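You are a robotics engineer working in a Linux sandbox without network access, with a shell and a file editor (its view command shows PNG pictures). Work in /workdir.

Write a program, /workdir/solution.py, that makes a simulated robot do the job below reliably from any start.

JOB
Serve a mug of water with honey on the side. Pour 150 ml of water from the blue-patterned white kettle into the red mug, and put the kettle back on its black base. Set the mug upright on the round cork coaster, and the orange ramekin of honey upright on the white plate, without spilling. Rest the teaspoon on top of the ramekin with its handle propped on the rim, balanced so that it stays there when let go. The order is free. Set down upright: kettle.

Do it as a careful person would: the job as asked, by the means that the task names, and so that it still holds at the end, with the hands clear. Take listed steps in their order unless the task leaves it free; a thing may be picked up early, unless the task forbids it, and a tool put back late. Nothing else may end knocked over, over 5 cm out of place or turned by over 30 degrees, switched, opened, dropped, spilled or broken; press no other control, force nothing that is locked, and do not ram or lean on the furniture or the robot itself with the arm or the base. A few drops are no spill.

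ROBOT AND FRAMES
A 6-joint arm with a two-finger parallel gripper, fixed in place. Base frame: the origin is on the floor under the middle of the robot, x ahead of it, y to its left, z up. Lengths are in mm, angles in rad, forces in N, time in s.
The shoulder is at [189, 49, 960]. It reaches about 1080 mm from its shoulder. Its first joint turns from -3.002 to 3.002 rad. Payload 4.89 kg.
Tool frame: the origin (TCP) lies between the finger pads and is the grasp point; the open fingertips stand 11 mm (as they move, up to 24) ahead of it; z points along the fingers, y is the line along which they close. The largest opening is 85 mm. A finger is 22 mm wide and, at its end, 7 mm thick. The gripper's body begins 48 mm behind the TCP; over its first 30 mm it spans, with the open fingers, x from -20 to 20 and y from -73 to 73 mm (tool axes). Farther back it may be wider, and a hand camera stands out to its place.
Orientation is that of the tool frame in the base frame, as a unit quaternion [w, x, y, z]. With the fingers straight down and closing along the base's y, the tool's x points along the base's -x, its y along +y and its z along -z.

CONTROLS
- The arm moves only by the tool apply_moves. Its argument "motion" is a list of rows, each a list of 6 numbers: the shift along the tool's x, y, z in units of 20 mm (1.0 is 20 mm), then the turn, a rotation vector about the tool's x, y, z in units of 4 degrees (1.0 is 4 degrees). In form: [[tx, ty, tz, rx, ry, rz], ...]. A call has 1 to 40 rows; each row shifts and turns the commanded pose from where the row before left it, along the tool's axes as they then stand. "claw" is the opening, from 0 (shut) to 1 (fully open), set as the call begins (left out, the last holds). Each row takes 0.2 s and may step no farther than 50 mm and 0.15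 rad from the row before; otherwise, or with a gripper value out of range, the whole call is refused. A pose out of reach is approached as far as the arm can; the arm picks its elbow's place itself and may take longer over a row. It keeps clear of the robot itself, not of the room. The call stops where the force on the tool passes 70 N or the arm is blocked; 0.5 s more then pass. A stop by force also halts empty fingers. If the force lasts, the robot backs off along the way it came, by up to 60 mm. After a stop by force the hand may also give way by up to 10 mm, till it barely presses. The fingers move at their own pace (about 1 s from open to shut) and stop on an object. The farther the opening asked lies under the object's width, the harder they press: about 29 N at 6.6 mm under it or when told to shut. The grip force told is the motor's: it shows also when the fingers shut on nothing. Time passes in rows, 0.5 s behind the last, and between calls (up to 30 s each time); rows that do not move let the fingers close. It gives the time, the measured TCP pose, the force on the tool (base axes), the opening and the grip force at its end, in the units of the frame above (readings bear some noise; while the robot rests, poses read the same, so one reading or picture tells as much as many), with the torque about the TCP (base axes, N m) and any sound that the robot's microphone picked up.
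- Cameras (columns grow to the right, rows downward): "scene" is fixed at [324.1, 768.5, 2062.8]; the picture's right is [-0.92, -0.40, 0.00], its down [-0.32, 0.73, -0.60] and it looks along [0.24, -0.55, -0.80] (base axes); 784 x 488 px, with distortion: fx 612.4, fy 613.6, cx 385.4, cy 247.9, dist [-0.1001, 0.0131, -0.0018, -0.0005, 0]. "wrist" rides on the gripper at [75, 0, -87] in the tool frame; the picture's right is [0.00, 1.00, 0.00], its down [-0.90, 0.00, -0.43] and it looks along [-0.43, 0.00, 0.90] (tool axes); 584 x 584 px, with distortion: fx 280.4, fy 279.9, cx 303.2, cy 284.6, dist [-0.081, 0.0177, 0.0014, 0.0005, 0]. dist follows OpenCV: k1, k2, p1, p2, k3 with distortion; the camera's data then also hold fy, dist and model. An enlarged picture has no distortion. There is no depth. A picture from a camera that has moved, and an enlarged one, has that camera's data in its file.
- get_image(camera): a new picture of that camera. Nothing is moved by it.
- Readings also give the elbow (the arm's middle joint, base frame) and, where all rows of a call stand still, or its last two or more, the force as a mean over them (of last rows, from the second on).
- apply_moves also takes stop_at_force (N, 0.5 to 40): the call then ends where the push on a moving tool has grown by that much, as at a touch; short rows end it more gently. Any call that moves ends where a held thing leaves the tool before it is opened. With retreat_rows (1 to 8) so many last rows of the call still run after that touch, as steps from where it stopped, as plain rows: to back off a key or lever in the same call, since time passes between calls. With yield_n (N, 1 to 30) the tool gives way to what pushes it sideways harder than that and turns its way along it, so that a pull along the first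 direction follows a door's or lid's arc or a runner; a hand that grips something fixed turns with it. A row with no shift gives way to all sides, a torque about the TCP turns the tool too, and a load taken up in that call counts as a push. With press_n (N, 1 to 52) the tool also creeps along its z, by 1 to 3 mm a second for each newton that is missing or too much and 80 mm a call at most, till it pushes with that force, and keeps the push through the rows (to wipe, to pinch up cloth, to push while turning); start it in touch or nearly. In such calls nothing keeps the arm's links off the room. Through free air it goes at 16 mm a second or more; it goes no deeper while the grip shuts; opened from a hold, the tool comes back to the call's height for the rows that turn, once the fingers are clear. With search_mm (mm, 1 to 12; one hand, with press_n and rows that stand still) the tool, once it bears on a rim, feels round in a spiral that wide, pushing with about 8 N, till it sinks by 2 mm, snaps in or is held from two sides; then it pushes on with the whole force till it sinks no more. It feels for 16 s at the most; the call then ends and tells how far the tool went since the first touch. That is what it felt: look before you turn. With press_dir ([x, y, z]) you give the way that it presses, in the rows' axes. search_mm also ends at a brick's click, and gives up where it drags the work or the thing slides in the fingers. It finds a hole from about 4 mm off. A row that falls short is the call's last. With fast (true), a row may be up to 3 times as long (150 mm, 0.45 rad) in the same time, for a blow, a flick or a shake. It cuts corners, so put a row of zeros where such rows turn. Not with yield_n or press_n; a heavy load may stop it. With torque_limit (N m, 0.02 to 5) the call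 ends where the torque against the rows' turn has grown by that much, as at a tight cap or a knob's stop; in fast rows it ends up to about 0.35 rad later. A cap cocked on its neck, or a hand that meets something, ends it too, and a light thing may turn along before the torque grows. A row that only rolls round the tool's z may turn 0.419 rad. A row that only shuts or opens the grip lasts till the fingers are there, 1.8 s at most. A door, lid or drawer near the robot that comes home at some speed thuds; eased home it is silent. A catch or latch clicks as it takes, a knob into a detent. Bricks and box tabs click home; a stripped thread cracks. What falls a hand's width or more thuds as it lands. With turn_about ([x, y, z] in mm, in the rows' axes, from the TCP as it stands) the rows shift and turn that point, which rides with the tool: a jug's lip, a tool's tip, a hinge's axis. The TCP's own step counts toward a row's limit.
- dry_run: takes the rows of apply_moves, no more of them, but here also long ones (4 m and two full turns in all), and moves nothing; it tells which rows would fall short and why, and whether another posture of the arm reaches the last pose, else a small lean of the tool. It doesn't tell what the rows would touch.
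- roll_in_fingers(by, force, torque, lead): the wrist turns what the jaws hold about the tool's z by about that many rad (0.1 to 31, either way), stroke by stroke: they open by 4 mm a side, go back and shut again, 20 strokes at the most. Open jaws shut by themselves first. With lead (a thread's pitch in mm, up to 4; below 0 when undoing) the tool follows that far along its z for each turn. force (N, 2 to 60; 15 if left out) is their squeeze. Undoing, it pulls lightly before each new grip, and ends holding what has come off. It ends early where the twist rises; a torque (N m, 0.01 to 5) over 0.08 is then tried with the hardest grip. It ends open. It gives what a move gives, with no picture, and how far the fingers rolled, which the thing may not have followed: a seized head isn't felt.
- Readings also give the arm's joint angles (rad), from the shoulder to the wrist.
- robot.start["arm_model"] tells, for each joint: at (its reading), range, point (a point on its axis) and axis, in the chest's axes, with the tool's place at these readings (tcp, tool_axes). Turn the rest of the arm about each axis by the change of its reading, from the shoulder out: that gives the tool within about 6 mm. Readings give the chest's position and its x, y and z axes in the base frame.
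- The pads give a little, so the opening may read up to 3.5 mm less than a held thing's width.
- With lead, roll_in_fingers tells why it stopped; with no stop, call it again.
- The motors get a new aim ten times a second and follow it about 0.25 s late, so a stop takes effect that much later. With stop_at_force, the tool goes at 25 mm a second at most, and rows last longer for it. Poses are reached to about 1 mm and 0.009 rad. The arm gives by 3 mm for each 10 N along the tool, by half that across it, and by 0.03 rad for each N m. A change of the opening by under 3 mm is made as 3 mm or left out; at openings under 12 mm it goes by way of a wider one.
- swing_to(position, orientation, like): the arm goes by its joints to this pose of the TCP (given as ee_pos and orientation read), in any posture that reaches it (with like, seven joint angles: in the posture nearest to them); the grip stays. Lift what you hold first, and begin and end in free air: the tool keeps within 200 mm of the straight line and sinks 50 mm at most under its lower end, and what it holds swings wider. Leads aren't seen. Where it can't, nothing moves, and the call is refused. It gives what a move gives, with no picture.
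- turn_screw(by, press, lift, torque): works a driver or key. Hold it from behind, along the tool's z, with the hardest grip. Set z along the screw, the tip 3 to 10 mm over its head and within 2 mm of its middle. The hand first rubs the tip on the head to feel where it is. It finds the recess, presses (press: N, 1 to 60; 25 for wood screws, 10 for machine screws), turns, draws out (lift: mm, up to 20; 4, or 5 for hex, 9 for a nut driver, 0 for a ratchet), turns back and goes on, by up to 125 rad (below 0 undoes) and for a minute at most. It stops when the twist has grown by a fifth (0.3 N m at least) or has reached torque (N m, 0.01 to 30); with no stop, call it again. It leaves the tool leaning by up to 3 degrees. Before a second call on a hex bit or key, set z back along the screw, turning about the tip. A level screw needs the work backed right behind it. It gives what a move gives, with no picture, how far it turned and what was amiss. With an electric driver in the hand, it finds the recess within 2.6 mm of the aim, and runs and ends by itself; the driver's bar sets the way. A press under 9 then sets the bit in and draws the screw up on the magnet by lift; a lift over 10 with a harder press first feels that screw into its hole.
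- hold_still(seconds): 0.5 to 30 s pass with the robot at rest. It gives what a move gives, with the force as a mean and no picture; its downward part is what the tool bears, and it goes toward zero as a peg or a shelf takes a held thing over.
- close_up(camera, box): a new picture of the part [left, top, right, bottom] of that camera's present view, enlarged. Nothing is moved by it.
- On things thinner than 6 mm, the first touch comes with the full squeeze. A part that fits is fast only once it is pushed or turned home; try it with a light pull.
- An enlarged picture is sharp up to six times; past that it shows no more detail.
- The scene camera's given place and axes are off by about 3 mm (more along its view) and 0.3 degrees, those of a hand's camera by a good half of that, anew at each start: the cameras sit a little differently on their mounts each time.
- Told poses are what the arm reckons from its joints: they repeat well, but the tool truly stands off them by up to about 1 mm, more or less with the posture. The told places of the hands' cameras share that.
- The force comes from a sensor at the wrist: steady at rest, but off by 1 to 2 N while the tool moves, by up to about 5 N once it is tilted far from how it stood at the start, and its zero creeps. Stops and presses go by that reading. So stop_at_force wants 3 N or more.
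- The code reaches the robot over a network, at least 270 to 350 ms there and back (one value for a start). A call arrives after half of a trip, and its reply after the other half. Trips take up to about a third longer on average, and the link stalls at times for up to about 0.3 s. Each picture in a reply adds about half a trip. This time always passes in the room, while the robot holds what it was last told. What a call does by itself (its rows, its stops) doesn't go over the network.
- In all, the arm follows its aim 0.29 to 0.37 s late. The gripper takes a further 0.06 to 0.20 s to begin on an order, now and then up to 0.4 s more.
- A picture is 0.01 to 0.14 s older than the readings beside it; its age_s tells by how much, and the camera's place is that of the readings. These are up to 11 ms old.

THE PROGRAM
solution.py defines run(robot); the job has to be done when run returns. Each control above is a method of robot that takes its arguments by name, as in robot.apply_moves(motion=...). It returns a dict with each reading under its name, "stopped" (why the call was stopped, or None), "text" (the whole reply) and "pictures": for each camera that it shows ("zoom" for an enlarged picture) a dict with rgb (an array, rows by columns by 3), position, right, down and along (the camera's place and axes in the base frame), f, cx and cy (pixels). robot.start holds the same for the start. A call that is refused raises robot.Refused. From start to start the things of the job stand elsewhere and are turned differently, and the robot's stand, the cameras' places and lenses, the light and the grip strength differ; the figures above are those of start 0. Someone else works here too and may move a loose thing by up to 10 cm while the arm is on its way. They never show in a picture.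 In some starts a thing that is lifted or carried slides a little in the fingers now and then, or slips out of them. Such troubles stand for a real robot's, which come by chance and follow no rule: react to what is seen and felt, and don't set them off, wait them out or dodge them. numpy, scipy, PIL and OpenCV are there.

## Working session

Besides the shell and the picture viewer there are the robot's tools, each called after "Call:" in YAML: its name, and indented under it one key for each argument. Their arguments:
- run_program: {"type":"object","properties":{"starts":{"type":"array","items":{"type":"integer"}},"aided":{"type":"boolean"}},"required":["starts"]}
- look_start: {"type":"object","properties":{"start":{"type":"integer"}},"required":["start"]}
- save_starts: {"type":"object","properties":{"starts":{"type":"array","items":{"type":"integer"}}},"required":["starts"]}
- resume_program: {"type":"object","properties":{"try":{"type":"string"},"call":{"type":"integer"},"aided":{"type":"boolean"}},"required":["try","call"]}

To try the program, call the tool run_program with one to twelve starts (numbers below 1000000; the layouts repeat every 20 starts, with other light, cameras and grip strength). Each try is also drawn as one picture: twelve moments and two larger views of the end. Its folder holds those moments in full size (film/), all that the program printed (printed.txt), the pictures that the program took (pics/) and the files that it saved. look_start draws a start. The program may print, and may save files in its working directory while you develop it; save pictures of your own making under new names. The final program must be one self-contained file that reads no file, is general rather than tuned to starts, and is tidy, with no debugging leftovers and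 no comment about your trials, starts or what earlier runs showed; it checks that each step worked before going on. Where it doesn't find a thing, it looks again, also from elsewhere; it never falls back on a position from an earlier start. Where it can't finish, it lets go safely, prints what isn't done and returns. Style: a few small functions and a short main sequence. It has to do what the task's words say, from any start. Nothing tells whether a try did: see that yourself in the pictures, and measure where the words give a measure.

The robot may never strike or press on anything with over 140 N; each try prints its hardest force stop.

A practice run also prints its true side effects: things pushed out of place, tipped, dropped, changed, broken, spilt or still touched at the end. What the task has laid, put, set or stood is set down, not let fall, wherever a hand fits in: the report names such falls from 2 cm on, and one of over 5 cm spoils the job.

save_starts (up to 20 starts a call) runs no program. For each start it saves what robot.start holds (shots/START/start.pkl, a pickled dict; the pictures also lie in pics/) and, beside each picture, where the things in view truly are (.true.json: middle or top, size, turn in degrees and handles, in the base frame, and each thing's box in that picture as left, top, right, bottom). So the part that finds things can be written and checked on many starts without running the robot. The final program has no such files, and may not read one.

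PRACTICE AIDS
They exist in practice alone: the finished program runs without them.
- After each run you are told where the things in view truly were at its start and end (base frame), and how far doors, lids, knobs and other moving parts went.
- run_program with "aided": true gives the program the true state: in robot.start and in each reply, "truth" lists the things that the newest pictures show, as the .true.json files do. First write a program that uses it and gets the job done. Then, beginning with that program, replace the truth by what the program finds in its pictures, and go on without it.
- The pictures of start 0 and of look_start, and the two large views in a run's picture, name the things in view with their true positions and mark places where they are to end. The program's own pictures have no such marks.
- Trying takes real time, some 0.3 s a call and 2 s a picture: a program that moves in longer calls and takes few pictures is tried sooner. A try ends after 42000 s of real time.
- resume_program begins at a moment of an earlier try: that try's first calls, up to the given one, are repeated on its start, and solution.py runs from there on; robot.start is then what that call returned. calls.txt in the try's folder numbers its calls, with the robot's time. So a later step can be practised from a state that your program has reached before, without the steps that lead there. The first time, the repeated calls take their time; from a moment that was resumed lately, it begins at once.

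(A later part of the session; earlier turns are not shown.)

```bash
cd /workdir && cat src/a_geometry.py src/b_vision.py src/c_spoon.py src/d_kettle_vision.py
```

```text
"""Serve a mug of water with honey on the side.

Lengths are in mm and angles in degrees. A pose is a 4 x 4 matrix in the robot's base frame.
A thing's own frame has its origin under its middle; x points to the spout, or to the spoon's bowl.
"""
from itertools import product

import cv2
import numpy as np
from numpy.linalg import inv, norm
from scipy.optimize import least_squares
from scipy.spatial.transform import Rotation

COUNTER = 915
FIRST_JOINT = (60, 0)
WANTED_ML = 150

# Radius and height of each thing, and the height at which it bears another.
SIZE = {"mug": (40, 93), "ramekin": (42, 41), "coaster": (48, 6), "plate": (85, 22),
        "spoon": (70, 8), "base": (89, 22)}
SEAT = {"coaster": 6, "plate": 5, "base": 16, "ramekin": 41}


class Trouble(Exception):
    """A step did not work."""


# ---------------------------------------------------------------- geometry

def shift(x, y, z):
    pose = np.eye(4)
    pose[:3, 3] = x, y, z
    return pose


def spin(axis, degrees):
    pose = np.eye(4)
    pose[:3, :3] = Rotation.from_euler(axis, degrees, degrees=True).as_matrix()
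    return pose


def nudged(pose, pivot, by):
    """The pose shifted along its own axes, and turned by a rotation vector about one of its points."""
    nudge = shift(*np.add(pivot, by[:3]))
    nudge[:3, :3] = Rotation.from_rotvec(by[3:], degrees=True).as_matrix()
    return pose @ nudge @ shift(*np.negative(pivot))


def put(pose, points):
    """Points given in the frame of a pose, in the frame outside it."""
    return np.asarray(points, float) @ pose[:3, :3].T + pose[:3, 3]


def bearing(vector):
    return np.degrees(np.arctan2(vector[1], vector[0]))


def raised(pose, height):
    return shift(0, 0, height) @ pose


def apart(one, other):
    """The level distance between two poses."""
    return norm(one[:2, 3] - other[:2, 3])


def outward(pose):
    """The bearing of a pose from the robot's first joint."""
    return bearing(pose[:2, 3] - FIRST_JOINT)


def tilt_of(pose):
    return np.degrees(np.arccos(min(1.0, pose[2, 2])))


def circle(radius, z, count):
    angles = np.arange(count) * 2 * np.pi / count
    return np.c_[radius * np.cos(angles), radius * np.sin(angles), np.full(count, z)]


def in_steps(poses, length, degrees):
    """The way through the poses, without the first, in steps of at most this length and turn.

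    The turn about the vertical is kept apart from the rest, so that what is level at both ends stays level.
    """
    for start, end in zip(poses, poses[1:]):
        way = end[:3, 3] - start[:3, 3]
        _, _, z, w = Rotation.from_matrix((end @ inv(start))[:3, :3]).as_quat(canonical=True)
        yaw = 2 * bearing([w, z])
        rest = Rotation.from_matrix((spin("z", -yaw) @ end @ inv(start))[:3, :3]).as_rotvec(degrees=True)
        count = int(max(norm(way) / length, norm([yaw, *rest]) / degrees)) + 1
        for part in np.arange(1, count + 1) / count:
            turn = spin("z", part * yaw) @ nudged(np.eye(4), (0, 0, 0), (0, 0, 0, *(part * rest)))
            yield shift(*(start[:3, 3] + part * way)) @ turn @ shift(*-start[:3, 3]) @ start


def ramp(value, low, high):
    return np.clip((value - low) / (high - low), 0, 1)


def bell(error, spread):
    return np.exp(-0.5 * (error / spread) ** 2) + 1e-9


# ---------------------------------------------------------------- pictures

class View:
    """A picture with its camera. Colours are logarithms, relative to the picture's usual grey."""

    def __init__(self, picture, robot=None, grey=None):
        self.robot = robot
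        self.eye = np.array(picture["position"], float)
        self.axes = np.array([picture["right"], picture["down"], picture["along"]], float)
        self.focal = np.array([picture["f"], picture.get("fy", picture["f"])])
        self.middle = np.array([picture["cx"], picture["cy"]])
        self.lens = np.array(picture.get("dist", np.zeros(5)), float)
        rgb = np.log(picture["rgb"].astype(np.float32) + 4)
        colour = np.dstack([rgb[..., 0] - rgb[..., 1], rgb[..., 1] - rgb[..., 2], rgb[..., 1]])
        lit = colour[..., 2] > np.percentile(colour[..., 2], 80) - 0.8
        self.grey = np.median(colour[lit], axis=0) if grey is None else grey
        self.colour = colour - self.grey

    def enlarged(self, point, radius):
        """A new picture of the part around a point, from the hand's camera as it still stands."""
        size = self.colour.shape[1::-1]
        half = min(1.2 * radius * self.focal[0] / norm(point - self.eye), min(size) / 2)
        middle = np.clip(self.pixels(point), half, np.subtract(size, half))
        box = np.r_[middle - half, middle + half].astype(int).tolist()
        return View(self.robot.close_up(camera="wrist", box=box)["pictures"]["zoom"], grey=self.grey)

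    def pixels(self, points):
        x, y, depth = np.moveaxis((points - self.eye) @ self.axes.T, -1, 0)
        x, y = (np.clip(v / np.maximum(depth, 1), -1.6, 1.6) for v in (x, y))
        k1, k2, p1, p2, k3 = self.lens
        r2 = x * x + y * y
        gain = 1 + r2 * (k1 + r2 * (k2 + r2 * k3))
        bent = np.stack([x * gain + 2 * p1 * x * y + p2 * (r2 + 2 * x * x),
                         y * gain + 2 * p2 * x * y + p1 * (r2 + 2 * y * y)], axis=-1)
        return bent * self.focal + self.middle

    def rays(self, pixels):
        if not len(pixels):
            return np.zeros((0, 3))
        flat = ((pixels - self.middle) / self.focal).reshape(-1, 1, 2)
        flat = cv2.undistortPoints(flat, np.eye(3), self.lens).reshape(-1, 2)
        rays = np.c_[flat, np.ones(len(flat))] @ self.axes
        return rays / norm(rays, axis=1, keepdims=True)

    def sample(self, points, grain):
        """Red over green, green over blue and brightness at a grid of points; NaN out of view."""
        distance = norm(points.reshape(-1, 3).mean(axis=0) - self.eye)
        smooth = cv2.GaussianBlur(self.colour, (0, 0), max(0.3, 0.5 * grain * self.focal[0] / distance))
        seen = cv2.remap(smooth, self.pixels(points).astype(np.float32), None, cv2.INTER_LINEAR,
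                         borderValue=(np.nan,) * 3)
        return np.moveaxis(seen, -1, 0)

    def from_above(self, centre, z, cells, grain):
        """The level plane at height z as a map: rows run along y, columns along x."""
        offsets = np.arange(-cells, cells + 1) * grain
        x, y = np.meshgrid(centre[0] + offsets, centre[1] + offsets)
        return self.sample(np.dstack([x, y, np.full_like(x, z)]), grain)


def mug_rim(rg, gb, light, at):
    red = rg - gb
    return ramp(at(red, 38.5) - at(red, 33.5), 0.06, 0.25) * ramp(at(red, 38.5), 0.05, 0.2)


def ramekin_rim(rg, gb, light, at):
    warm = rg + gb
    honey = cv2.dilate(np.nan_to_num(ramp(gb - rg, 0.25, 0.45)), np.ones((9, 9)))
    return ramp(at(rg, 39.5) - at(rg, 34.5), 0.03, 0.2) * ramp(at(warm, 39.5), 0.1, 0.4) * at(honey, 18).max(axis=0)


def coaster_edge(rg, gb, light, at):
    cork = ramp(np.hypot(rg - 0.24, gb - 0.34), 0.2, 0.09)
    return at(cork, 46) * at(cork, 41) * ramp(at(gb, 46) - at(gb, 50), 0.03, 0.25)


def plate_band(rg, gb, light, at):
    line = np.minimum(at(light, 73.5), at(light, 81.5)) - at(light, 77.5)
    return np.maximum(ramp(line, 0.03, 0.25), 0.5 * ramp(at(light, 82) - at(light, 88), 0.1, 0.3)) \
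        * ramp(at(light, 68), -0.1, 0.1) * ramp(at(rg, 68), 0.15, 0.08)


def base_edge(rg, gb, light, at):
    return ramp(at(light, 91) - at(light, 87), 0.1, 0.8) * ramp(at(light, 80), -0.6, -0.9)


OUTLINE = {"mug": mug_rim, "ramekin": ramekin_rim, "coaster": coaster_edge, "plate": plate_band, "base": base_edge}


def best_circle(view, kind, near, reach, grain):
    """The place with the most of the thing's outline around it, and the share of the outline seen."""
    cells, border = int(reach / grain), int(95 / grain)
    width = 2 * cells + 1

    def at(image, radius):
        corners = np.rint(circle(radius / grain, 0, 48)).astype(int) + border
        return np.stack([image[y:y + width, x:x + width] for x, y, _ in corners])

    colours = view.from_above(near, near[2] + SIZE[kind][1], cells + border, grain)
    score = np.nan_to_num(OUTLINE[kind](*colours, at)).mean(axis=0)
    row, column = np.unravel_index(score.argmax(), score.shape)
    rows, columns = np.nonzero(score >= 0.92 * score.max())
    peak = np.hypot(rows - row, columns - column) * grain < 5
    place = near + grain * np.array([columns[peak].mean() - cells, rows[peak].mean() - cells, 0])
    return shift(*place), score.max()


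def mug_turn(view, mug):
    """The bearing of the mug's handle: where there is most red beside the mug; else behind it."""
    turns = bearing(mug[:3, 3] - view.eye) + np.arange(0, 360, 10)
    points = np.array([put(mug @ spin("z", turn), [(52, 0, 80), (62, 0, 78), (70, 0, 70), (76, 0, 58)])
                       for turn in turns])
    rg, gb, _ = view.sample(points, 2)
    ways = np.linspace(points, view.eye, 120) - mug[:3, 3]
    by_body = ((norm(ways[..., :2], axis=-1) < 44) & (ways[..., 2] < 96)).any(axis=0)
    beyond = np.linspace(points, 2 * points - view.eye, 120) - mug[:3, 3]
    by_body |= ((norm(beyond[..., :2], axis=-1) < 44) & (beyond[..., 2] > 0)).any(axis=0)
    red = ((rg - gb > 0.15) & (rg > 0.3) & ~by_body).sum(axis=1)
    red = 2 * red + np.roll(red, 1) + np.roll(red, -1)
    return turns[red.argmax()]


def water_in(view, mug):
    """The water in the mug in ml, from the blue-grey band on its far wall; 0 if none is seen."""
    depths = np.arange(-10, 84, 0.25)
    far = shift(*mug[:3, 3]) @ spin("z", bearing(mug[:3, 3] - view.eye))
    wall = np.stack([put(far @ spin("z", turn), [(36.4, 0, 93 - depth) for depth in depths])
                     for turn in range(-20, 21, 2)], axis=1)
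    rg, gb, _ = np.median(np.nan_to_num(view.sample(wall, 0.5)), axis=2)
    step = np.r_[-np.ones(8), 0, np.ones(8)] / 8
    rim = np.convolve(rg, step, "same")[:80].argmax()
    band = np.convolve(rg + gb, step, "same") * (depths > depths[rim] + 8) * (depths < 81)
    return 4.14 * (89.3 - depths[band.argmax()] + depths[rim]) if band.max() > 0.08 else 0


def edge_map(view, near, z, cells, grain):
    """Sharp edges in a level plane, as complex numbers of twice their direction."""
    fine = int(round(grain / 0.5))
    light = view.from_above(near, z, cells * fine, 0.5)[2]
    slope = np.nan_to_num(np.dstack(np.gradient(cv2.GaussianBlur(light, (0, 0), 0.6))))
    slope = (slope - cv2.GaussianBlur(slope, (0, 0), 8)) @ [1j, 1]
    edges = slope ** 2 / (np.abs(slope) ** 2 + 0.015 ** 2)
    edges = cv2.GaussianBlur(np.dstack([edges.real, edges.imag]), (0, 0), 0.4 + 0.5 * fine)
    return edges[::fine, ::fine] @ np.array([1, 1j], np.complex64)


def spoon_outline():
    """The sides of the handle and the quarters of the bowl, as their height, their points and the way these face."""
    x = np.linspace(-64, 4, 10)
    lines = [(2.3, x + 1j * np.interp(x, [-66, 6], [5.7, 2.9]), -np.ones(10))]
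    for angles in np.linspace(0.15, 1.0, 6), np.linspace(1.3, 2.75, 7):
        facing = np.exp(2j * np.arctan2(19.3 * np.sin(angles), 13.3 * np.cos(angles)))
        lines.append((7.5, 50 + 19.3 * np.cos(angles) + 13.3j * np.sin(angles), facing))
    return lines + [(z, points.conj(), facing.conj()) for z, points, facing in lines]


def best_spoon(view, near, reach, grain, yaws):
    """The pose in which all parts of the spoon's outline meet edges, and how well they do."""
    cells, border = int(reach / grain), int(75 / grain)
    width = 2 * cells + 1
    maps = {z: edge_map(view, near, near[2] + z, cells + border, grain) for z in (2.3, 7.5)}

    def match(z, points, facing, turn):
        corners = np.round(points * turn / grain) + border * (1 + 1j)
        weights = np.conj(facing * turn ** 2).astype(np.complex64)
        total = sum(maps[z][int(c.imag):, int(c.real):][:width, :width] * w for c, w in zip(corners, weights))
        return np.maximum(total.real / len(points), 0.02)

    best = (-1, 0, 0, 0)
    for yaw in yaws:
        score = np.prod([match(*line, np.exp(1j * np.radians(yaw))) for line in spoon_outline()], axis=0) ** (1 / 6)
        best = max(best, (score.max(), *np.unravel_index(score.argmax(), score.shape), yaw))
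    score, row, column, yaw = best
    return shift(*(near + grain * np.array([column - cells, row - cells, 0]))) @ spin("z", yaw), score


# The kettle is a cone with three rows of ten blue diamonds. Its handle's middle line, as (x, z):
HANDLE = np.array([(-94, 160), (-109, 155), (-123, 133), (-127, 107), (-122, 84), (-113, 64), (-97, 53)])
DIAMOND = np.array([26.9j, 13.9 + 2j, 8.5 - 10.6j, -15.2j])
SPOUT = np.array([125, 0, 168])


def bluest_ray(view):
    """The ray to the part of a picture that is richest in fine blue lines."""
    rg, gb, light = np.moveaxis(cv2.GaussianBlur(view.colour, (0, 0), 1), -1, 0)
    blue = cv2.morphologyEx(np.maximum(-rg - gb, 0), cv2.MORPH_TOPHAT, np.ones((11, 11)))
    blue = cv2.GaussianBlur(ramp(blue, 0.08, 0.2) * (light > -1.2), (0, 0), 20)
    return view.rays(np.argwhere(blue == blue.max())[:1, ::-1])[0]


def coloured_rays(view):
    """Rays to an even sample of the deep blue pixels, of the pale ones beside them, and of all pale ones."""
    rg, gb, light = np.moveaxis(cv2.GaussianBlur(view.colour, (0, 0), 0.7), -1, 0)
    blue = (rg + gb < -0.4) & (rg < -0.12) & (light > -2)
    pale = (rg + gb > -0.15) & (light > -0.9)
    pale[int(0.8 * len(pale)):] = False     # the gripper has pale pins
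    beside = pale & (cv2.dilate(blue.astype(np.uint8), np.ones((7, 7))) > 0)
    drawn = np.random.default_rng(0).random(blue.shape) < min(500 / (blue.sum() + 1), 0.3)
    return [view.rays(np.argwhere(drawn & kind)[:, ::-1]) for kind in (blue, beside, pale)]


def off_pattern(kettle, eye, rays):
    """How far each ray misses the blue pattern of a kettle in this pose; below zero inside it."""
    start, rays = put(inv(kettle), eye), rays @ kettle[:3, :3]
    radius, slope = 81.1 - 0.075 * start[2], -0.075 * rays[:, 2]
    a = rays[:, 0] ** 2 + rays[:, 1] ** 2 - slope ** 2
    b = rays[:, :2] @ start[:2] - radius * slope
    c = start[:2] @ start[:2] - radius ** 2
    x, y, z = (start + rays * ((-b - np.sqrt(np.maximum(b * b - a * c, 0))) / a)[:, None]).T
    around = np.degrees(np.arctan2(y, x))
    spot = 1.27 * np.abs((around + [[0], [18], [0]]) % 36 - 18) + 1j * (z - [[41], [89.1], [137.2]])
    miss = np.abs(spot) - 4.5
    for corner, side in zip(DIAMOND, np.diff(DIAMOND)):
        miss = np.minimum(miss, np.abs(spot - corner - side * np.clip(((spot - corner) / side).real, 0, 1)) - 1.6)
    miss = miss.min(axis=0)
    miss = np.maximum(miss, 2 * ramp(z, 148, 152) - 2)      # the top row lacks its tips
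    facing = np.clip(-(x * rays[:, 0] + y * rays[:, 1]) / np.hypot(x, y), 0.3, 1)
    return miss * facing + np.maximum(np.hypot(x, y) - 81.1 + 0.075 * z, 0)


def best_kettle(view, guesses, pivot=(0, 0, 90), doubt=(20, 20, 10, 3, 3, 8)):
    """The kettle's pose, fitted from the best of the guesses; None if the pattern is not seen.

    The doubt is how far a guess may be off: in mm along the kettle's axes, and in degrees around them at the pivot.
    """
    middle = put(guesses[0], [0, 0, 90]) - view.eye
    blue, beside, pale = (rays[norm(np.cross(rays, middle), axis=1) < 140] for rays in coloured_rays(view))
    if len(blue) < 60:
        return None

    def misfit(x, guess, scale, others):
        miss = off_pattern(nudged(guess, pivot, x * doubt), view.eye, np.vstack([blue, others]))
        miss = np.maximum(np.r_[miss[:len(blue)], -miss[len(blue):]] + 0.3, 0)
        return np.r_[np.sqrt(np.log1p((miss / scale) ** 2) * 200 / len(blue)), x]

    def fitted(guess):
        x = np.zeros(6)
        for scale, others in ((6, beside[:0]), (1.5, beside)):
            x = least_squares(misfit, x, args=(guess, scale, others), ftol=1e-3).x
        return nudged(guess, pivot, x * doubt)

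    def agreement(kettle):
        """High if the blue lies on the pattern, and nothing pale does."""
        right = np.sum(off_pattern(kettle, view.eye, blue) < 0.7)
        return right / (len(blue) + np.sum(off_pattern(kettle, view.eye, pale) < -0.3))

    kettle = max(map(fitted, guesses), key=agreement)
    return kettle if agreement(kettle) > 0.5 else None


def handle_seen(view, kettle):
    """How much of the handle's outline is seen where a kettle in this pose has it."""
    line = np.insert(HANDLE, 1, 0, axis=1)
    line = put(kettle, np.concatenate([np.linspace(a, b, 4, endpoint=False) for a, b in zip(line, line[1:])]))
    across = np.cross(np.gradient(line, axis=0), line - view.eye)
    across /= norm(across, axis=1, keepdims=True)
    light = view.sample(line[:, None] + across[:, None] * np.arange(-14, 15)[:, None], 1)[2]
    slope = np.diff(np.nan_to_num(light), axis=1)
    edges = np.abs((slope / (np.abs(slope) + 0.02)).mean(axis=0))
    return np.minimum(edges[:11], edges[15:26]).max()
```

```bash
cd /workdir && cat src/e_arm.py src/f_find.py src/g_carry.py
```

```text
# ---------------------------------------------------------------- the arm

JOINTS = [0, 1, 3, 4, 5, 6]
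CAMERA = np.array([75, 0, -87])
HUB = shift(560, -50, 1130) @ spin("y", 180)

# The hand and the tall things as balls (x, y, z, radius).
HAND = np.array([(75, 0, -90, 28), (-45, 0, -105, 28), (0, 40, -55, 26), (0, -40, -55, 26)])
FINGERS = np.array([(0, 0, 2, 22)])
BALLS = {"mug": [(0, 0, 40, 42), (55, 0, 55, 30), *((*point, 22) for point in circle(20, 73, 6))],
         "ramekin": [(*point, 22) for point in circle(22, 20, 6)],
         "spoon": [(60, 0, 10, 10), (-60, 0, 10, 10)],
         "kettle": [(0, 0, 45, 88), (0, 0, 135, 80), (-95, 0, 110, 48), (95, 0, 75, 22), (120, 0, 160, 16)]}

# The kitchen as boxes, from the kettle's base in its corner: x to the left wall, y away from the right one.
FAR = 3000
ROOM = np.array([((-415, -FAR, 0), (FAR, FAR, COUNTER)),        # left counter
                 ((-FAR, -FAR, 0), (FAR, 425, COUNTER)),        # right counter
                 ((225, -FAR, 0), (FAR, FAR, FAR)),             # left wall
                 ((-FAR, -FAR, 0), (FAR, -205, FAR)),           # right wall
                 ((-380, -FAR, 1355), (FAR, 120, FAR)),         # wall cabinet
                 ((-FAR, -FAR, 1080), (-430, -120, FAR)),       # curtains
                 ((190, 110, 900), (FAR, 160, 1125)),           # plug and cord
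                 ((-1050, -FAR, 900), (-880, 110, 1400))])      # tap


def balls_at(pose, balls):
    balls = np.array(balls, float)
    return np.c_[put(pose, balls[:, :3]), balls[:, 3]]


class Arm:
    """The robot, with what it knows of the room and of the things in it."""

    def __init__(self, robot):
        self.robot = robot
        self.note(robot.start)
        self.zero, self.limits, self.points, self.axes = (
            np.array(robot.start["arm_model"][key])[JOINTS] for key in ("at", "range", "point", "axis"))
        self.points = self.points + robot.start["chest position"]
        self.tool = self.pose
        self.room = None        # the frame of ROOM
        self.things = {}        # where each thing was last seen or put
        self.held = None        # the name of the thing in the hand
        self.in_hand = None     # its pose in the tool frame
        self.water = 0          # ml in the mug
        self.brim = (66.5, 3.5)     # the kettle's tilt at which the water reaches its lip, and the doubt in that

    def note(self, reading):
        w, x, y, z = reading["orientation"]
        self.pose = shift(*reading["ee_pos"])
        self.pose[:3, :3] = Rotation.from_quat([x, y, z, w]).as_matrix()
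        self.joints = np.array(reading["joint angles"])[JOINTS]
        self.gripping = reading["finger_gap"] > 0.8 and reading["finger_force"] > 8
        self.stopped, self.time = reading["stopped"], reading["time"]

    def links(self, joints):
        """The tool's pose at these joint angles, and a point and the axis of each joint."""
        turns = Rotation.from_rotvec(self.axes * (joints - self.zero)[:, None]).as_matrix()
        pose, points, axes = np.eye(4), [], []
        for point, axis, turn in zip(self.points, self.axes, turns):
            points.append(put(pose, point))
            axes.append(pose[:3, :3] @ axis)
            step = shift(*(point - turn @ point))
            step[:3, :3] = turn
            pose = pose @ step
        return pose @ self.tool, np.array(points), np.array(axes)

    def solve(self, goal, joints):
        """The nearby joint angles for a pose; None near a joint's limit or a singular posture."""
        for _ in range(12):
            pose, points, axes = self.links(joints)
            error = np.r_[goal[:3, 3] - pose[:3, 3], 300 * Rotation.from_matrix(goal[:3, :3] @ pose[:3, :3].T).as_rotvec()]
            if norm(error) < 1:
                inside = (self.limits[:, 0] + 0.1 < joints).all() and (joints < self.limits[:, 1] - 0.1).all()
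                return joints if inside and joints[2] > 0.3 and abs(np.sin(joints[4])) > 0.2 else None
            slopes = np.c_[np.cross(axes, pose[:3, 3] - points), 300 * axes].T
            joints = joints + np.clip(np.linalg.lstsq(slopes, error, rcond=None)[0], -0.4, 0.4)
        return None

    def gaps(self, joints, touching):
        """The least distance of the arm, with its load, from each part of the room and each tall thing."""
        pose, (_, shoulder, elbow, wrist1, wrist2, _), axes = self.links(joints)
        side, wrist3 = axes[1], put(pose, [0, 0, -242])
        rods = [(shoulder, elbow + 131 * side, 58), (elbow + 140 * side, elbow, 65), (elbow, wrist1, 45),
                (wrist1 - 20 * side, wrist2, 46), (wrist2 + 25 * axes[4], wrist3, 46),
                (put(pose, [0, 0, -262]), put(pose, [0, 0, -90]), 46)]
        arm = np.vstack([np.linspace([*a, r], [*b, r], 6) for a, b, r in rods] + [balls_at(pose, HAND)])
        load = [balls_at(pose @ self.in_hand, BALLS[self.held])] if self.held else []
        own = np.vstack([arm, balls_at(pose, FINGERS), *load])[:, None]
        inside = put(inv(self.room), own[..., :3])
        room = norm(inside - np.clip(inside, ROOM[:, 0], ROOM[:, 1]), axis=2) - own[..., 3]
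        room[len(arm):, :2] = np.inf    # fingers and load may come down to the counter
        gaps = list(room.min(axis=0))
        for name in self.things.keys() & BALLS.keys() - {self.held, touching}:
            other = balls_at(self.things[name], BALLS[name])
            gaps.append((norm(own[..., :3] - other[:, :3], axis=2) - own[..., 3] - other[:, 3]).min())
        return np.array(gaps)

    def risk(self, route, then, touching):
        """How much closer than 20 mm to things a route comes, with the poses that are to follow it."""
        joints, worst = self.joints, 0
        for poses, spared in (([self.pose, *route], None), ([route[-1], *then], touching)):
            for pose in in_steps(poses, 40, 10):
                joints = self.solve(pose, joints)
                if joints is None:
                    return np.inf
                worst = max(worst, norm(np.maximum(20 - self.gaps(joints, spared), 0)))
        return worst

    def travel(self, options, touching=None, speed=200, **extra):
        """Go by a clear route to the first pose of one of the options, and return that option.

        An option is a list of poses to be taken in turn. Earlier options are preferred.
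        """
        best = (np.inf,)
        for rank, (goal, *then) in enumerate(options):
            low, high = sorted((self.pose[2, 3], goal[2, 3]))
            routes = [[goal]] + [[raised(pose, z - pose[2, 3]) for pose in (self.pose, goal)] + [goal]
                                 for z in (high, low, high + 70, high + 140)]
            for detour, route in enumerate(routes):
                if 0.1 * rank + detour < best[0]:
                    cost = self.risk(route, then, touching) + 0.1 * rank + detour
                    best = min(best, (cost, route, [goal, *then]), key=lambda choice: choice[0])
        if best[0] > 35:
            raise Trouble("there is no clear way")
        self.move(*best[1], speed=speed, **extra)
        return best[2]

    def rows(self, poses, speed, turn):
        """The rows that go straight through the poses at so many mm and degrees a second."""
        way = [self.pose, *in_steps([self.pose, *poses], speed / 5, turn / 5)]
        steps = [inv(a) @ b for a, b in zip(way, way[1:])]
        return np.array([[*step[:3, 3] / 20, *Rotation.from_matrix(step[:3, :3]).as_rotvec(degrees=True) / 4]
                         for step in steps]).tolist()

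    def move(self, *poses, speed=100, turn=30, gap=None, touch=None):
        """Go through the poses, or till a touch of so many N."""
        rows = self.rows(poses, speed, turn)
        options = ({} if gap is None else {"claw": gap / 85}) | ({"stop_at_force": touch} if touch else {})
        for first in range(0, len(rows), 40):
            self.note(self.robot.apply_moves(motion=rows[first:first + 40], **options))
            if self.stopped:
                break
        if not touch and (self.stopped or norm(self.pose[:3, 3] - poses[-1][:3, 3]) > 12):
            raise Trouble(f"the arm fell short: {self.stopped}")

    def grip(self, gap):
        self.note(self.robot.apply_moves(motion=[[0] * 6] * 4, claw=gap / 85))

    def swing(self, joints):
        """Change the arm's posture, in free air."""
        pose = self.links(joints)[0]
        x, y, z, w = Rotation.from_matrix(pose[:3, :3]).as_quat().tolist()
        self.note(self.robot.swing_to(position=pose[:3, 3].tolist(), orientation=[w, x, y, z],
                                      like=np.insert(joints, 2, 0).tolist()))

    def weigh(self):
        """The load on the wrist in g, over a second of rest, and the time of that."""
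        reading = self.robot.hold_still(seconds=1)
        return -102 * reading["mean force"][2], reading["time"] - 0.5

    def look(self, camera="wrist"):
        return View(self.robot.get_image(camera=camera)["pictures"][camera], self.robot)


# ---------------------------------------------------------------- finding things

LEAST_SCORE = {"mug": 0.3, "ramekin": 0.25, "coaster": 0.25, "plate": 0.3, "base": 0.3}

# Places, from the kettle's corner, over which the hand's camera covers the counter.
SWEEP = [(x, y) for y in (-160, 100) for x in (-580, -460, -340, -680, -220)] \
    + [(-640, -400), (-480, -400), (-500, 370), (-300, 370)]


def spot_spoon(view, near, reach):
    """The spoon mirrors its surroundings and looks much like the fork, so it is sought in enlarged parts of a view."""
    offsets, reach = ((-70, 70), 70) if reach > 70 else ((0,), reach)
    for x, y in product(offsets, offsets):
        middle = near[:3, 3] + (x, y, 0)
        pose, score = best_spoon(view.enlarged(middle, reach + 65), middle, reach, 1.5, range(0, 360, 3))
        if score > 0.2:
            yaws = bearing(pose[:, 0]) + np.arange(-4, 4.1, 0.5)
            pose, score = best_spoon(view.enlarged(pose[:3, 3], 75), pose[:3, 3], 5, 0.5, yaws)
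            if score > (0.55 if reach > 25 else 0.45):
                return pose
    return None


def spot(view, name, near, reach):
    """The thing's pose within reach of a place, if the picture shows it there."""
    if name == "spoon":
        return spot_spoon(view, near, reach)
    pose, _ = best_circle(view, name, near[:3, 3], reach, 1.5)
    pose, score = best_circle(view, name, pose[:3, 3], 5, 0.5)
    if score < LEAST_SCORE[name]:
        return None
    return pose @ spin("z", mug_turn(view, pose)) if name == "mug" else pose


def look_at(arm, name, near, slant=8):
    """Bring the hand's camera over a thing's place, so many degrees off the vertical, and take a picture."""
    top = shift(*near[:3, 3]) @ shift(0, 0, SIZE[name][1])
    arm.travel([top @ spin("z", outward(top) + turn) @ spin("y", 180 - slant - pitch) @ shift(0, 0, -distance)
                @ spin("y", 8) @ shift(*-CAMERA)]
               for pitch, distance, turn in product((0, 20, 40), (290, 230), (0, 40, -40)))
    return arm.look()


def scene_guess(view, name):
    return best_circle(view, name, np.array([680, 0, COUNTER]), 480, 2)[0]


def places_to_look(arm, name):
    """Where the thing was last seen, where the scene camera has it, and then everywhere."""
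    if name in arm.things:
        yield arm.things[name]
    if name in OUTLINE:
        yield scene_guess(arm.look("scene"), name)
    for x, y in SWEEP:
        yield shift(*arm.room[:2, 3] + (x, y) + np.random.uniform(-15, 15, 2), COUNTER)


def find(arm, name):
    for near in places_to_look(arm, name):
        pose = spot(look_at(arm, name, near), name, near, 140)
        if pose is not None and apart(pose, near) > 50:
            pose = spot(look_at(arm, name, pose), name, pose, 30)
        if pose is not None:
            arm.things[name] = pose
            return pose
    raise Trouble(f"the {name} is not to be seen")


def standing(kettle):
    """The nearest pose in which the kettle is upright at the height of its base."""
    return shift(*kettle[:2, 3], COUNTER + SEAT["base"]) @ spin("z", bearing(kettle[:, 0]))


def spot_kettle(arm):
    """The kettle's pose, if the hand's camera shows its pattern and its handle."""
    view = arm.look()
    ray = bluest_ray(view)
    view = view.enlarged(view.eye + 500 * ray, 170)
    kettle = best_kettle(view, [standing(shift(*(view.eye + distance * ray))) @ spin("z", turn)
                                for distance, turn in product(range(400, 800, 50), (0, 12, 24))])
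    if kettle is None:
        return None
    turns = [kettle @ spin("z", turn) for turn in range(0, 360, 36)]
    turns = [pose for pose in turns if pose[:3, 0] @ ray > -0.7]
    *_, (second, _), (best, pose) = sorted(((handle_seen(view, pose), pose) for pose in turns), key=lambda p: p[0])
    return standing(pose) if best > max(0.3, 1.25 * second) else None


def find_kettle(arm):
    """Find the kettle, and with it the corner of the room."""
    for y, turn in ((0, 0), (200, -20), (-150, 15), (0, 45), (0, -45)):
        pose = shift(0, y, 0) @ HUB @ spin("z", -turn) @ spin("y", -60)
        if arm.room is None:
            arm.move(pose, speed=200, gap=30)
        else:
            arm.travel([[pose]])
        kettle = spot_kettle(arm)
        if kettle is not None:
            arm.things["kettle"] = kettle
            arm.room = shift(*kettle[:2, 3], 0) @ spin("z", 45)
            return
    raise Trouble("the kettle is not to be seen")


# ---------------------------------------------------------------- carrying the mug, the ramekin and the spoon

TURNS = (0, 30, -30, 60, -60, 85, -85)      # of the hand, from straight away from the robot
CARRY_HEIGHT = {"mug": 35, "ramekin": 43, "spoon": 66}
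# How wide the fingers open for each thing, and how far they draw back to be clear of it.
OPEN = {"mug": (30, 55), "ramekin": (30, 45), "spoon": (20, 45), "kettle": (54, 70)}
RIM = {"mug": (38.3, 79, 0), "ramekin": (39.5, 41.5, 15)}       # radius and height of the pinch, lean of the wall
SPOON_SEAT = shift(-10.5, 0, 0)     # on the ramekin: the bowl on one side of the rim, the handle on the other


def grips(name, thing, pitches):
    """Poses of the hand astride a rim, away from any handle, or astride the spoon's neck."""
    if name == "spoon":
        ahead = np.cos(np.radians(bearing(thing[:, 0]) - outward(thing))) > 0
        for pitch, turn in product(pitches[:2], (0, 180) if ahead else (180, 0)):
            yield thing @ shift(16, 0, pitch / 5) @ spin("z", turn) @ spin("y", 180 - pitch) @ shift(0, 0, -25)
        return
    radius, height, lean = RIM[name]
    for pitch, turn, side in product(pitches, TURNS, (1, -1)):
        pinch = shift(*thing[:3, 3]) @ spin("z", outward(thing) + turn) @ shift(0, side * radius, height + pitch / 9)
        if name != "mug" or (inv(thing) @ pinch)[0, 3] < 5:
            yield pinch @ spin("x", -side * lean) @ spin("y", 180 - pitch) @ shift(0, 0, -10)


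def pick_up(arm, name, bound_for):
    """Take a thing from above; with the hand leaning outward where the arm has to reach far."""
    thing = find(arm, name)
    pitches = (0, 20, 35, 45, 55)[int(norm(bound_for[:2, 3] - FIRST_JOINT) > 830):]
    _, grip = arm.travel(([raised(grip, 52), grip] for grip in grips(name, thing, pitches)), touching=name, gap=30)
    now = spot(arm.look(), name, thing, 6)
    if now is None:
        raise Trouble(f"the {name} has moved")
    change = now @ inv(thing) if name == "spoon" else shift(*(now - thing)[:3, 3])
    arm.things[name], arm.held = change @ thing, name
    if name == "spoon":
        arm.move(raised(change @ grip, 10), touch=5, gap=20)
        arm.move(raised(change @ grip, -8), speed=8, touch=4)
        arm.move(raised(arm.pose, 2))
    else:
        arm.move(raised(change @ grip, 35))
        arm.move(change @ grip, touch=6)
    if norm((inv(change @ grip) @ arm.pose)[:3, 3]) > 5:
        raise Trouble(f"the fingers did not get astride the {name}")
    arm.grip(0)
    arm.in_hand = inv(arm.pose) @ arm.things[name]
    arm.move(raised(arm.pose, COUNTER + CARRY_HEIGHT[name] - thing[2, 3]), speed=40)
    if not arm.gripping:
        raise Trouble(f"the {name} is not in the hand")


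def ways_down(arm, place):
    """For each turn of the hand, its poses over a place and with the held thing standing there."""
    own_turn = bearing(-inv(arm.in_hand)[:, 0])
    for turn in TURNS:
        seat = SPOON_SEAT if arm.held == "spoon" else np.eye(4)
        down = shift(*place[:3, 3]) @ spin("z", outward(place) + turn - own_turn) @ seat @ inv(arm.in_hand)
        yield [raised(down, COUNTER + CARRY_HEIGHT[arm.held] - place[2, 3]), down]


def beside(arm, hand, place):
    """The hand's pose, shifted level till the camera sees a place past the thing that it holds."""
    ray = hand[:3, :3] @ [-0.1, -arm.in_hand[1, 3] / 130, 1]
    eye = put(hand, CAMERA)
    return shift(*(place[:3, 3] - eye - ray * (place[2, 3] - eye[2]) / ray[2])) @ hand


def carry_to(arm, support):
    """Carry the held thing over its support, following that by sight; the pose in which to set it down."""
    rise = 0
    for _ in range(5):
        before = arm.things[support]
        place = raised(before, SEAT[support])
        _, over, down = arm.travel(([beside(arm, raised(over, rise), place), over, down]
                                    for over, down in ways_down(arm, place)), touching=support, speed=120)
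        now = spot(arm.look(), support, before, 10 if rise == 0 else 130)
        if now is not None and apart(now, before) < 15:
            arm.things[support], change = now, shift(*(now - before)[:3, 3])
            arm.move(change @ over)
            return change @ down
        arm.things[support], rise = (before, rise + 70) if now is None else (now, 0)
    raise Trouble(f"the {support} is not to be seen")


def set_down(arm, down, force=4):
    """Lower the held thing till it is borne, and let go."""
    arm.move(raised(down, -10), speed=6 if arm.held == "spoon" else 12, touch=force)
    if not (arm.stopped and arm.gripping):
        raise Trouble(f"the {arm.held} was not felt to land")
    arm.things[arm.held] = down @ arm.in_hand
    release(arm)


def release(arm):
    gap, back = OPEN[arm.held]
    arm.grip(gap)
    arm.held = None
    arm.move(arm.pose @ shift(0, 0, -back), speed=70)


def lies_on(arm, name, support):
    """Look whether the thing is in its place on the support."""
    view = look_at(arm, support, arm.things[support], slant=30 if support == "coaster" else 8)
    under = spot(view, support, arm.things[support], 12)
    thing = None if under is None else spot(view, name, raised(under, SEAT[support]), 25)
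    if thing is None:
        return False
    arm.things[name], arm.things[support] = thing, under
    return apart(thing @ inv(SPOON_SEAT) if name == "spoon" else thing, under) < 10


def serve(arm, name, support):
    """Put a thing on its support, unless it is there."""
    if name in arm.things and apart(arm.things[name], arm.things[support]) < 30 and lies_on(arm, name, support):
        return
    pick_up(arm, name, find(arm, support))
    set_down(arm, carry_to(arm, support))
    if not lies_on(arm, name, support):
        raise Trouble(f"the {name} is not on the {support}")


def bring_mug(arm):
    """Stand the mug on a free part of the counter where the arm has room to pour."""
    others = [(find(arm, "coaster"), 48), (arm.things["ramekin"], 80), (arm.things["plate"], 125)]
    sites = [arm.room @ shift(x, y, COUNTER) for x, y in ((0, 470), (50, 500), (70, 430), (-50, 430), (40, 590))]
    site = max(sites, key=lambda site: min(70, *(apart(site, other) - radius for other, radius in others)))
    if apart(find(arm, "mug"), site) > 50:
        pick_up(arm, "mug", site)
        set_down(arm, arm.travel(ways_down(arm, site), speed=120)[1])
        if apart(find(arm, "mug"), site) > 50:
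            raise Trouble("the mug is not where it was put")
```

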